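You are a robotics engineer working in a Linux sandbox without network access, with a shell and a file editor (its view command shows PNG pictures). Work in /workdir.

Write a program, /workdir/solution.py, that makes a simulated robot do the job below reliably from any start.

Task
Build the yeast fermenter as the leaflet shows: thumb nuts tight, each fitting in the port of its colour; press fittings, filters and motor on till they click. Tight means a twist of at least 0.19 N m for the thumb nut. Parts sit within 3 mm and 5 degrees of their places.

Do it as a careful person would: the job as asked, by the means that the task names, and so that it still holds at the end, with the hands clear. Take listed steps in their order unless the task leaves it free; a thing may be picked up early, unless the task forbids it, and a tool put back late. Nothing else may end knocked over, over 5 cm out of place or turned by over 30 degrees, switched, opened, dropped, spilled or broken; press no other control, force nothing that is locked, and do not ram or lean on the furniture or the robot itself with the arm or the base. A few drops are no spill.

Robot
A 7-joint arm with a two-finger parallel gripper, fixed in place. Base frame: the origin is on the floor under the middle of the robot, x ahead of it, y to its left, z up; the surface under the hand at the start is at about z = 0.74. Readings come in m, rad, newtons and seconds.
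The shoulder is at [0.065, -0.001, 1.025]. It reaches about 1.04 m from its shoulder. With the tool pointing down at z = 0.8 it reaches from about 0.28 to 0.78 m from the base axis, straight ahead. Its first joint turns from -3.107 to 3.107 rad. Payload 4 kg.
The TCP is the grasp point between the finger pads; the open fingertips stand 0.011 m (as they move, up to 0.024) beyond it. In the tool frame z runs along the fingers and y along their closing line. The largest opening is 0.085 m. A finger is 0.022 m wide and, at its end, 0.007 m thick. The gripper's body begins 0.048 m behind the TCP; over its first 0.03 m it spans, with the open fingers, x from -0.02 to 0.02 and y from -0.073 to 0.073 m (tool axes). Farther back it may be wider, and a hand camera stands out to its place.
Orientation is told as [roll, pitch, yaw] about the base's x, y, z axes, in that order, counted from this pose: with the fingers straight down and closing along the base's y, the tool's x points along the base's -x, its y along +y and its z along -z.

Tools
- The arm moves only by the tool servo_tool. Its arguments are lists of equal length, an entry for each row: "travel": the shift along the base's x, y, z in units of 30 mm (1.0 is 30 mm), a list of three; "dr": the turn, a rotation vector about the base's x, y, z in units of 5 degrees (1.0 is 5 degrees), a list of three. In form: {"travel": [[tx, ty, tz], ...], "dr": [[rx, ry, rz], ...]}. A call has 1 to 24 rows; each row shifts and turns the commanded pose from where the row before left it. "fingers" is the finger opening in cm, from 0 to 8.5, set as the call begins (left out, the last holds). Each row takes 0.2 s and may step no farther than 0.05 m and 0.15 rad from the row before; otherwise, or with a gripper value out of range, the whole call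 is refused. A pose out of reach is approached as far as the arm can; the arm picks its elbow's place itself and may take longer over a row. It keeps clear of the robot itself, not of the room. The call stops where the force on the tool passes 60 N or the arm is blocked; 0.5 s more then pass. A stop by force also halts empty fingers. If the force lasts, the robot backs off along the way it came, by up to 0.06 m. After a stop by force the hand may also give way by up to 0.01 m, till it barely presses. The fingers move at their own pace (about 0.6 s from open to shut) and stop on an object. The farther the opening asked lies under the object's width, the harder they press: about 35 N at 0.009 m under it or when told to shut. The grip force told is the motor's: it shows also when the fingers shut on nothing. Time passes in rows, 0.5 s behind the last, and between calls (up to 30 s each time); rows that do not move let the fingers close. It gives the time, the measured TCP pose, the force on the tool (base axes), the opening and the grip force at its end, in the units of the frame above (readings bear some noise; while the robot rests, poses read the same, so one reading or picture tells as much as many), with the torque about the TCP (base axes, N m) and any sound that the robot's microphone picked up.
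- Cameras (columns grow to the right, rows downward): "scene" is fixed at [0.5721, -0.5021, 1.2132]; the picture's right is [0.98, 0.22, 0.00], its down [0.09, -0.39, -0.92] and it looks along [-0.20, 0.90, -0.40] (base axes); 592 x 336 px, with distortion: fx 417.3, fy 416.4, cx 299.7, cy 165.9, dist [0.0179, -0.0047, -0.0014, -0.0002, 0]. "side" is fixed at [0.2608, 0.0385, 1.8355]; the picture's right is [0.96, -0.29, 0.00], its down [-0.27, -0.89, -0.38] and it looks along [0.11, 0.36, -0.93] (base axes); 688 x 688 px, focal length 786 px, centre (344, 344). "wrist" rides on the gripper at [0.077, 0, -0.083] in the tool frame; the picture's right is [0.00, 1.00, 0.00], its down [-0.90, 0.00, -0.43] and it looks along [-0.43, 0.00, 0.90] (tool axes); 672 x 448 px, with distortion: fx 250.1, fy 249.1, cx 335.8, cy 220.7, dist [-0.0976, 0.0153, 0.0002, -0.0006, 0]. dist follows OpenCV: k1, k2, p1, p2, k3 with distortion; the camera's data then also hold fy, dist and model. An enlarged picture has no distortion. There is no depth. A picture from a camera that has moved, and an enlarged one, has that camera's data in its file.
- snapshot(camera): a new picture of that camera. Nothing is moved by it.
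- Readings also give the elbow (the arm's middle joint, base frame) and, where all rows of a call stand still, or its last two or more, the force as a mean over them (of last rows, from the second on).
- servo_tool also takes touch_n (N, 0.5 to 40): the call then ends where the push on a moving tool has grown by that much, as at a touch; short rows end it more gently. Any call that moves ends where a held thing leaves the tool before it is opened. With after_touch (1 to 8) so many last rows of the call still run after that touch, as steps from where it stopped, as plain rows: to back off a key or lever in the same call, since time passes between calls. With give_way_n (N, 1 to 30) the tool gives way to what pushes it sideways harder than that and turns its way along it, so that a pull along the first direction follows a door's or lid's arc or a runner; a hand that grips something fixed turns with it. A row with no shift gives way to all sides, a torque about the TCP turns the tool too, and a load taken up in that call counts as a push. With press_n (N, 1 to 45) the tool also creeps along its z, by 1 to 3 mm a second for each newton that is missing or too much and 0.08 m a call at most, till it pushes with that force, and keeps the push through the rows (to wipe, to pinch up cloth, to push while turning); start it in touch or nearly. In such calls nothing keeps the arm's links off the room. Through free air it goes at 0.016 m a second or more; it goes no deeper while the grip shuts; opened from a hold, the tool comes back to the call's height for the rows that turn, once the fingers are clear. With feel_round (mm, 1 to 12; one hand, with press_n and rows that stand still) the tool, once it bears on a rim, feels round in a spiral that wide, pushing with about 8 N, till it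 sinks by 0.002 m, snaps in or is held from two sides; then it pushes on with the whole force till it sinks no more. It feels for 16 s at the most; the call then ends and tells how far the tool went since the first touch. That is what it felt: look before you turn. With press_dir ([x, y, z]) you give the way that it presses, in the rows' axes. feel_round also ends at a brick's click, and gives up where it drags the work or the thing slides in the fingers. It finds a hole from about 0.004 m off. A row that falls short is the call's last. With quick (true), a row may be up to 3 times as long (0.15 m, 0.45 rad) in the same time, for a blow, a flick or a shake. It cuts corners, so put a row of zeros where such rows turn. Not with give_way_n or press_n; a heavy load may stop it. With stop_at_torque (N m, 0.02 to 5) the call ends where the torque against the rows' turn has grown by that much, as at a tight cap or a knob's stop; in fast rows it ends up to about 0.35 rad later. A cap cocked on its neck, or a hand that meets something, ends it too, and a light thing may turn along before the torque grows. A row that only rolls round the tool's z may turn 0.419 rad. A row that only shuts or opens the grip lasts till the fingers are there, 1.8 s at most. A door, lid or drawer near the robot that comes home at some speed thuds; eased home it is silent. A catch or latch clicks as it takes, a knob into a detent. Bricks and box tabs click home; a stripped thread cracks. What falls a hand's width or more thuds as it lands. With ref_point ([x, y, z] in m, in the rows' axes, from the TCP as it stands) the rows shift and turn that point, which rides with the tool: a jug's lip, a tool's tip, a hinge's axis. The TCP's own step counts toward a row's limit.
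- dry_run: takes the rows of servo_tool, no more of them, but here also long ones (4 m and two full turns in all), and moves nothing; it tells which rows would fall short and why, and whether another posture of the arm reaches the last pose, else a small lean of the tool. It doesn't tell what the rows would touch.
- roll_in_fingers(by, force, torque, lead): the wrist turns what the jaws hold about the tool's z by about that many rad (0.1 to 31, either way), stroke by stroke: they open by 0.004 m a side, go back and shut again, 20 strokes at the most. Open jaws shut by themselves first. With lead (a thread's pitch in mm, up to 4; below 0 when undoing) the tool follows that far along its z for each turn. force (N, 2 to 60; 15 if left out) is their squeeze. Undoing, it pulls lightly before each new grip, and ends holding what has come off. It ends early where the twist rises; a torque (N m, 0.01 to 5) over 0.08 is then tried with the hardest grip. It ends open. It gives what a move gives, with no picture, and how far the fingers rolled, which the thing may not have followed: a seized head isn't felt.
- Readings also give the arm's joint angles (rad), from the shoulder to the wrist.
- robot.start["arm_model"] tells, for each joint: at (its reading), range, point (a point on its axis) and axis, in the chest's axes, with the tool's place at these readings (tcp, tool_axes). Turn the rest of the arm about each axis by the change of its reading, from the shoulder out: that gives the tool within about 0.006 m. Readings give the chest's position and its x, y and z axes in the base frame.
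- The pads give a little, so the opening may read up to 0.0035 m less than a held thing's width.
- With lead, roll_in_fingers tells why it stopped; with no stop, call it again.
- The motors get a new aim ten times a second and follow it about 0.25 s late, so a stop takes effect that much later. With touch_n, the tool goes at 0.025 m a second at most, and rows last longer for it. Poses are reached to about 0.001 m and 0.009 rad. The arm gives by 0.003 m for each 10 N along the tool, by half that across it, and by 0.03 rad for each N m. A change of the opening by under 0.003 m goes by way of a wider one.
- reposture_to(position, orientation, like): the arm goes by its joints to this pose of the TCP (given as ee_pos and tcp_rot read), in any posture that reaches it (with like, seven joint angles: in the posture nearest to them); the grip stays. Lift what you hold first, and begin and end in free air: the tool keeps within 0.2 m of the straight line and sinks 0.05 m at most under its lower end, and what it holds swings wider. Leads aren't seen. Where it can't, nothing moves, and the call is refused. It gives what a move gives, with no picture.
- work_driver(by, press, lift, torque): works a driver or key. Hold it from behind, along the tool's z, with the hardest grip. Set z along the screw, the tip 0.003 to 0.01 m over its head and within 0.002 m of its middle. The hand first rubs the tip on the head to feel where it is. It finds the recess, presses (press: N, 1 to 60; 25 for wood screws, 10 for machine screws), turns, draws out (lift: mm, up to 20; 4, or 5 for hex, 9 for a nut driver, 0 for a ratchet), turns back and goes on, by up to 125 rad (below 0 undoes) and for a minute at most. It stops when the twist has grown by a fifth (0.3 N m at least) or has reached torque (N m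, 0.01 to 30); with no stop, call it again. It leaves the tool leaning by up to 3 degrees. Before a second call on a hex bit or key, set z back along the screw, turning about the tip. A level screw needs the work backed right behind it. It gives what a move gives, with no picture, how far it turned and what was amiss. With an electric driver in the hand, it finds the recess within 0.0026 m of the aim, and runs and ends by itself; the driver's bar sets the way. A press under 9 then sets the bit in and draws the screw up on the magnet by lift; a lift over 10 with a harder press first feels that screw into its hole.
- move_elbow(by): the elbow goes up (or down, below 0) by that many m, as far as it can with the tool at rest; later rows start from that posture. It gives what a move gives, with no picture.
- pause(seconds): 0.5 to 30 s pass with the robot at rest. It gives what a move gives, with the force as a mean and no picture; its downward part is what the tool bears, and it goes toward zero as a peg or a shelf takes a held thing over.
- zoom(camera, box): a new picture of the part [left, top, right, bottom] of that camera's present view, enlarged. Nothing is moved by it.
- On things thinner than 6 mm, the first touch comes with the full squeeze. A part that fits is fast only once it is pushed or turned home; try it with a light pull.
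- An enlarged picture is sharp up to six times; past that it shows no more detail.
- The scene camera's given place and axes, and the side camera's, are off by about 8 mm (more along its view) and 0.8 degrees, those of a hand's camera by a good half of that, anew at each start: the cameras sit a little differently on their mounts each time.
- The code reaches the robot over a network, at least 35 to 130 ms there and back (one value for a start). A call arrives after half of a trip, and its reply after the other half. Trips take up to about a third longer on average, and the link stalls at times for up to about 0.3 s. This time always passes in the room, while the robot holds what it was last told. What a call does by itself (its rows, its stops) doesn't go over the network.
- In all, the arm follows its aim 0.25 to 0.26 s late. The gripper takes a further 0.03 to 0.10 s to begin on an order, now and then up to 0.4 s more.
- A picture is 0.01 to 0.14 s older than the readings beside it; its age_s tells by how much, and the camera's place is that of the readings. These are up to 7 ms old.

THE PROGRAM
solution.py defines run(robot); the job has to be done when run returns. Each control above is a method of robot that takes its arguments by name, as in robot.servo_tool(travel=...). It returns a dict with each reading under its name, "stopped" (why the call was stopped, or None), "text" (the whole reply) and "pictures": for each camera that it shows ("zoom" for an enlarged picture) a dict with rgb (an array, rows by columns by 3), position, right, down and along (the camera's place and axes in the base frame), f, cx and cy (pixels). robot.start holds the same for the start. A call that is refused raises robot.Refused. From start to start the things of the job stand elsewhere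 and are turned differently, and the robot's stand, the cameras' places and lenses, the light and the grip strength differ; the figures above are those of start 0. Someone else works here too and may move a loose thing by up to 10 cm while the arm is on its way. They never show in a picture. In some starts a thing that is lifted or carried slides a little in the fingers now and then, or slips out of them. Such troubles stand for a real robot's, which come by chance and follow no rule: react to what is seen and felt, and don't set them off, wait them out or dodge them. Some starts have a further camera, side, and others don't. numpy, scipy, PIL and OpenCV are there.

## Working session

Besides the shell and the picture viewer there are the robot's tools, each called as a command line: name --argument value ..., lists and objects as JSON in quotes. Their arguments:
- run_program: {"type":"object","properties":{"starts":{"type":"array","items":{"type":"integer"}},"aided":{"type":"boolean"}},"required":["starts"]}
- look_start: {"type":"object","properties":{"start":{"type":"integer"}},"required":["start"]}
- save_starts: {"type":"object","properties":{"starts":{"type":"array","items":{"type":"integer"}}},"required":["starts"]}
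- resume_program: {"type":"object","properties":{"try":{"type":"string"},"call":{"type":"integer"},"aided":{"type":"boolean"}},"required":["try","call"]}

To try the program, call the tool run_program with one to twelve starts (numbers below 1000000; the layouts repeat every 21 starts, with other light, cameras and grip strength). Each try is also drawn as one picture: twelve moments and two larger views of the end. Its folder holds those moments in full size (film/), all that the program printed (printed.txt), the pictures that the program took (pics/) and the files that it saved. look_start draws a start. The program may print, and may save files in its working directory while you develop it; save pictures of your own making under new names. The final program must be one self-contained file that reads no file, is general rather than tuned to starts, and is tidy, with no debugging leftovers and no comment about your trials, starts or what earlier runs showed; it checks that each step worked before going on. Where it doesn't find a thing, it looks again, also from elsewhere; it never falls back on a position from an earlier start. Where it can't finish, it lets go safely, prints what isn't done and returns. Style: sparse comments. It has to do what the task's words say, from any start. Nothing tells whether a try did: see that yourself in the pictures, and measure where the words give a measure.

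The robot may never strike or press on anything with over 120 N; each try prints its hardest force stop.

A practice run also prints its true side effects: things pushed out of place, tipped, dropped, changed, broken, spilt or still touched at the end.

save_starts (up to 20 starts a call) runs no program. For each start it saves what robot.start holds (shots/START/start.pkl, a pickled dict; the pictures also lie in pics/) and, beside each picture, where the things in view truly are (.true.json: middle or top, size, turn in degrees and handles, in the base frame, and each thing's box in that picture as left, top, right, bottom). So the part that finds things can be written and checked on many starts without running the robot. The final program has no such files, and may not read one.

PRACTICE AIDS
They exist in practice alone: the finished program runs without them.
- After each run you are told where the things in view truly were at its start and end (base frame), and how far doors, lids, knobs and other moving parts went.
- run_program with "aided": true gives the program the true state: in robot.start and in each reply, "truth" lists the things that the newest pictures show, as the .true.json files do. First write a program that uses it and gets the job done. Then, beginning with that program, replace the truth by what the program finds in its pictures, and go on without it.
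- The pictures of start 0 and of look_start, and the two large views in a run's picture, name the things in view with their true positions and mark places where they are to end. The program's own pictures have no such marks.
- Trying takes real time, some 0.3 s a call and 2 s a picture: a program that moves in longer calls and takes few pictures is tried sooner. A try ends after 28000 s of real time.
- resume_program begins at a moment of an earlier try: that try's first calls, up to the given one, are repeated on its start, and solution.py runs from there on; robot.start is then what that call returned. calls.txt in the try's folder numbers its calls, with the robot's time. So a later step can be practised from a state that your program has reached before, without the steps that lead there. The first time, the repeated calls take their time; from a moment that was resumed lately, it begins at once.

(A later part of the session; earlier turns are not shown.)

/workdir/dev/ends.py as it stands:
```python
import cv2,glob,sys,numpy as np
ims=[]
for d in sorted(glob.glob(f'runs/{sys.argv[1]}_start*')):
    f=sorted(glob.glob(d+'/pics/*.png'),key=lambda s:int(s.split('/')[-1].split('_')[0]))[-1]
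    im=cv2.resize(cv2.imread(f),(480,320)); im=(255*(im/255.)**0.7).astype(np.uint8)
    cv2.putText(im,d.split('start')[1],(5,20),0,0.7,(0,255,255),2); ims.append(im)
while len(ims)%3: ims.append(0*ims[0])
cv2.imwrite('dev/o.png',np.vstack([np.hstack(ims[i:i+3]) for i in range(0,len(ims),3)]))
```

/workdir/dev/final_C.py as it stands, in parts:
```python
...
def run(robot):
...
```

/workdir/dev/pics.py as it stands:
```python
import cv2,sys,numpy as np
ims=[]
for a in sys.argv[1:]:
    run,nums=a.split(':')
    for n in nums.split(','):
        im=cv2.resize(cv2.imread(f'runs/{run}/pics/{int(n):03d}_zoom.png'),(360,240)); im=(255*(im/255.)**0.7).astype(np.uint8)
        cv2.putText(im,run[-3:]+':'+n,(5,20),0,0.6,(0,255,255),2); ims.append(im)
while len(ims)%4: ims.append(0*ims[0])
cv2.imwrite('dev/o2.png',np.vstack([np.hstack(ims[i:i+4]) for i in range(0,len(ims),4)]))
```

View /workdir/dev/o2.png

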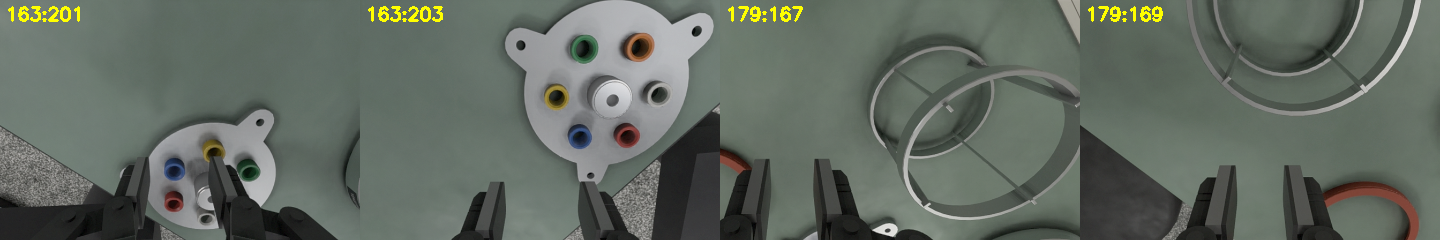

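run_program --starts '[184,185,186]'

```text
start 184: the program ran to its end; ended at 1437 s after 483 calls; force stops 0; side effects: none; picture: runs/035_start184/film.png
truly, at the start (base frame, m): stirrer shaft middle [0.622, 0.178, 0.811], turned -68.0 degrees; impeller middle [0.491, 0.063, 0.755], turned -36.0 degrees; impeller middle [0.556, 0.016, 0.755], turned -36.0 degrees; spacer sleeve middle [0.604, -0.02, 0.762], turned -36.0 degrees; glass cylinder middle [0.356, 0.499, 0.8], turned 56.0 degrees; baffle cage middle [0.211, 0.664, 0.79], turned 134.0 degrees; rim gasket middle [0.03, 0.517, 0.746], turned 113.0 degrees; head plate middle [0.207, 0.37, 0.754], turned -33.0 degrees; thumb nut middle [0.577, 0.386, 0.748], turned -135.0 degrees; thumb nut middle [0.54, 0.235, 0.748], turned 73.0 degrees; thumb nut middle [0.498, -0.06, 0.748], turned -148.0 degrees; acidity probe middle [0.657, 0.35, 0.829], turned -33.0 degrees; oxygen probe middle [0.699, 0.323, 0.829], turned -33.0 degrees; temperature probe middle [0.741, 0.296, 0.829], turned -33.0 degrees; sparger tube middle [0.783, 0.268, 0.829], turned -33.0 degrees; condenser middle [0.643, 0.127, 0.792], turned -68.0 degrees
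truly, at the end (base frame, m): stirrer shaft middle [0.453, 0.325, 0.837], turned -39.0 degrees; impeller middle [0.453, 0.325, 0.853], turned 15.0 degrees; impeller middle [0.453, 0.325, 0.811], turned 15.0 degrees; spacer sleeve middle [0.453, 0.325, 0.832], turned 19.0 degrees; glass cylinder middle [0.453, 0.325, 0.822], turned 40.0 degrees; baffle cage middle [0.453, 0.325, 0.82], turned 136.0 degrees; rim gasket middle [0.453, 0.325, 0.879], turned 83.0 degrees; head plate middle [0.46, 0.334, 0.899], turned -45.0 degrees; thumb nut middle [0.507, 0.38, 0.901], turned 152.0 degrees; thumb nut middle [0.38, 0.352, 0.901], turned -165.0 degrees; thumb nut middle [0.479, 0.253, 0.901], turned -110.0 degrees; acidity probe middle [0.414, 0.315, 0.87], turned -33.0 degrees; oxygen probe middle [0.491, 0.336, 0.87], turned -78.0 degrees; temperature probe middle [0.463, 0.365, 0.87], turned -18.0 degrees; sparger tube middle [0.424, 0.354, 0.87], turned 117.0 degrees; condenser middle [0.481, 0.298, 0.923], turned -38.0 degrees
The fermenter is built.

start 185: the program ran to its end; ended at 1356 s after 451 calls; force stops 0; side effects: none; picture: runs/035_start185/film.png
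truly, at the start (base frame, m): stirrer shaft middle [0.451, 0.261, 0.811], turned -28.0 degrees; impeller middle [0.346, 0.195, 0.755], turned -37.0 degrees; impeller middle [0.41, 0.147, 0.755], turned -37.0 degrees; spacer sleeve middle [0.458, 0.111, 0.762], turned -37.0 degrees; glass cylinder middle [0.298, 0.657, 0.8], turned -144.0 degrees; baffle cage middle [0.147, 0.721, 0.79], turned 134.0 degrees; rim gasket middle [-0.039, 0.673, 0.746], turned -110.0 degrees; head plate middle [0.11, 0.506, 0.754], turned -30.0 degrees; thumb nut middle [0.495, 0.507, 0.748], turned 148.0 degrees; thumb nut middle [0.234, 0.562, 0.748], turned 29.0 degrees; thumb nut middle [0.199, 0.363, 0.748], turned -83.0 degrees; acidity probe middle [0.63, 0.392, 0.829], turned -49.0 degrees; oxygen probe middle [0.663, 0.354, 0.829], turned -49.0 degrees; temperature probe middle [0.696, 0.317, 0.829], turned -49.0 degrees; sparger tube middle [0.729, 0.279, 0.829], turned -49.0 degrees; condenser middle [0.499, 0.236, 0.792], turned -28.0 degrees
truly, at the end (base frame, m): stirrer shaft middle [0.347, 0.431, 0.837], turned 3.0 degrees; impeller middle [0.347, 0.432, 0.853], turned -45.0 degrees; impeller middle [0.347, 0.431, 0.811], turned 15.0 degrees; spacer sleeve middle [0.347, 0.432, 0.832], turned 35.0 degrees; glass cylinder middle [0.346, 0.432, 0.822], turned 172.0 degrees; baffle cage middle [0.346, 0.432, 0.82], turned -135.0 degrees; rim gasket middle [0.346, 0.432, 0.879], turned 175.0 degrees; head plate middle [0.355, 0.439, 0.899], turned -45.0 degrees; thumb nut middle [0.373, 0.359, 0.901], turned 141.0 degrees; thumb nut middle [0.401, 0.486, 0.901], turned -86.0 degrees; thumb nut middle [0.274, 0.458, 0.901], turned -111.0 degrees; acidity probe middle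 [0.308, 0.421, 0.87], turned -49.0 degrees; oxygen probe middle [0.386, 0.441, 0.87], turned -94.0 degrees; temperature probe middle [0.357, 0.47, 0.87], turned -19.0 degrees; sparger tube middle [0.319, 0.459, 0.87], turned -34.0 degrees; condenser middle [0.375, 0.403, 0.923], turned -12.0 degrees
The fermenter is built.

start 186: the program ran to its end; ended at 1345 s after 435 calls; force stops 0; side effects: none; picture: runs/035_start186/film.png
truly, at the start (base frame, m): stirrer shaft middle [0.482, -0.148, 0.811], turned -65.0 degrees; impeller middle [0.372, -0.099, 0.755], turned -89.0 degrees; impeller middle [0.373, -0.179, 0.755], turned -89.0 degrees; spacer sleeve middle [0.373, -0.239, 0.762], turned -89.0 degrees; glass cylinder middle [0.564, 0.281, 0.8], turned 106.0 degrees; baffle cage middle [0.569, 0.453, 0.79], turned 134.0 degrees; rim gasket middle [0.32, 0.51, 0.746], turned -123.0 degrees; head plate middle [0.386, 0.291, 0.754], turned -86.0 degrees; thumb nut middle [0.375, 0.048, 0.748], turned 162.0 degrees; thumb nut middle [0.286, -0.179, 0.748], turned -75.0 degrees; thumb nut middle [0.267, 0.32, 0.748], turned -102.0 degrees; acidity probe middle [0.619, -0.131, 0.829], turned -86.0 degrees; oxygen probe middle [0.623, -0.181, 0.829], turned -86.0 degrees; temperature probe middle [0.626, -0.231, 0.829], turned -86.0 degrees; sparger tube middle [0.629, -0.281, 0.829], turned -86.0 degrees; condenser middle [0.505, -0.198, 0.792], turned -65.0 degrees
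truly, at the end (base frame, m): stirrer shaft middle [0.5, 0.06, 0.837], turned -50.0 degrees; impeller middle [0.5, 0.06, 0.853], turned -90.0 degrees; impeller middle [0.5, 0.06, 0.811], turned -31.0 degrees; spacer sleeve middle [0.5, 0.06, 0.832], turned -30.0 degrees; glass cylinder middle [0.501, 0.06, 0.822], turned 77.0 degrees; baffle cage middle [0.502, 0.06, 0.82], turned 179.0 degrees; rim gasket middle [0.5, 0.059, 0.879], turned -169.0 degrees; head plate middle [0.512, 0.06, 0.899], turned -90.0 degrees; thumb nut middle [0.577, 0.06, 0.901], turned -77.0 degrees; thumb nut middle [0.468, 0.13, 0.901], turned -26.0 degrees; thumb nut middle [0.468, -0.01, 0.901], turned -177.0 degrees; acidity probe middle [0.465, 0.08, 0.87], turned -87.0 degrees; oxygen probe middle [0.535, 0.04, 0.87], turned -131.0 degrees; temperature probe middle [0.535, 0.08, 0.87], turned -41.0 degrees; sparger tube middle [0.5, 0.1, 0.87], turned 63.0 degrees; condenser middle [0.5, 0.02, 0.923], turned -34.0 degrees
The fermenter is built.
```

```bash
cd /workdir && python3 dev/ends.py 035 && cmp solution.py dev/final_C.py && echo same && python3 - <<'E'
import glob,subprocess,cv2,numpy as np
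a=[]
for d in sorted(glob.glob('runs/035_*')):
    n=sorted(int(f.split('/')[-1].split('_')[0]) for f in glob.glob(d+'/pics/*_zoom.png')); s=set(n); pairs=[k for k in n if k+1 in s]
    for k in [k for k in pairs if k>20 and not any(0<k-j<8 for j in pairs) and sum(0<=j-k<30 for j in pairs)>=7]:
        a.append(d[5:]+':'+','.join(map(str,[j for j in n if j<k][-4:-2])))
print(a)
if a:
    subprocess.run(['python3','dev/pics.py',*a]); cv2.imwrite('dev/o.png',np.vstack([cv2.imread('dev/o.png'),cv2.imread('dev/o2.png')]))
E
```

```text
same
['035_start184:199,202']
```

View /workdir/dev/o.png

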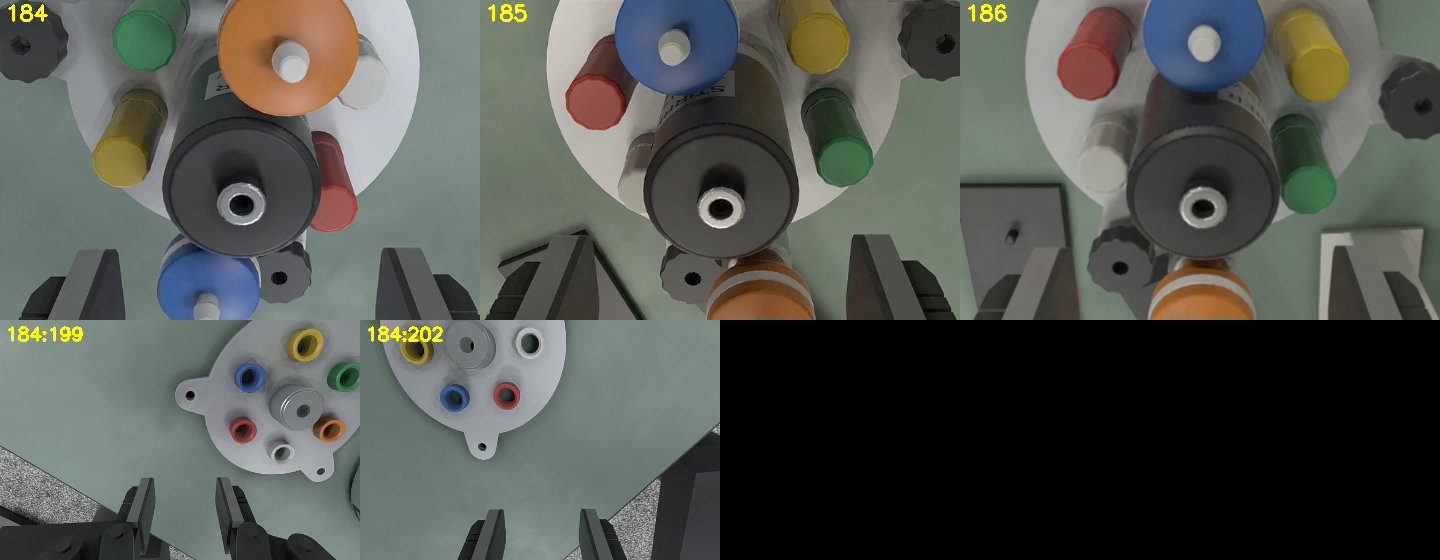

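```bash
cd /workdir && cmp solution.py dev/final_C.py && echo identical && python -c "import ast;ast.parse(open('solution.py').read());print('parses')" && wc -l solution.py && grep -nE "open\(|imread|imwrite|pickle|np\.load|np\.save|truth" solution.py; echo "--- comments:"; grep -nE "^\s*#|  # " solution.py | head -40
```

```text
identical
parses
1885 solution.py
--- comments:
30:# ---------------------------------------------------------------- geometry
117:# ---------------------------------------------------------------- shapes of the parts
253:# ---------------------------------------------------------------- pictures
499:    # Each view is matched by itself first, since the camera's error displaces the thing differently in each.
522:# ---------------------------------------------------------------- the arm
797:# ---------------------------------------------------------------- finding things
974:# ---------------------------------------------------------------- the parts
1159:# ---------------------------------------------------------------- looking and moving
1187:            # The empty hand passes loose things at a height that also clears them if they have been moved.
1526:# ---------------------------------------------------------------- the job
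```

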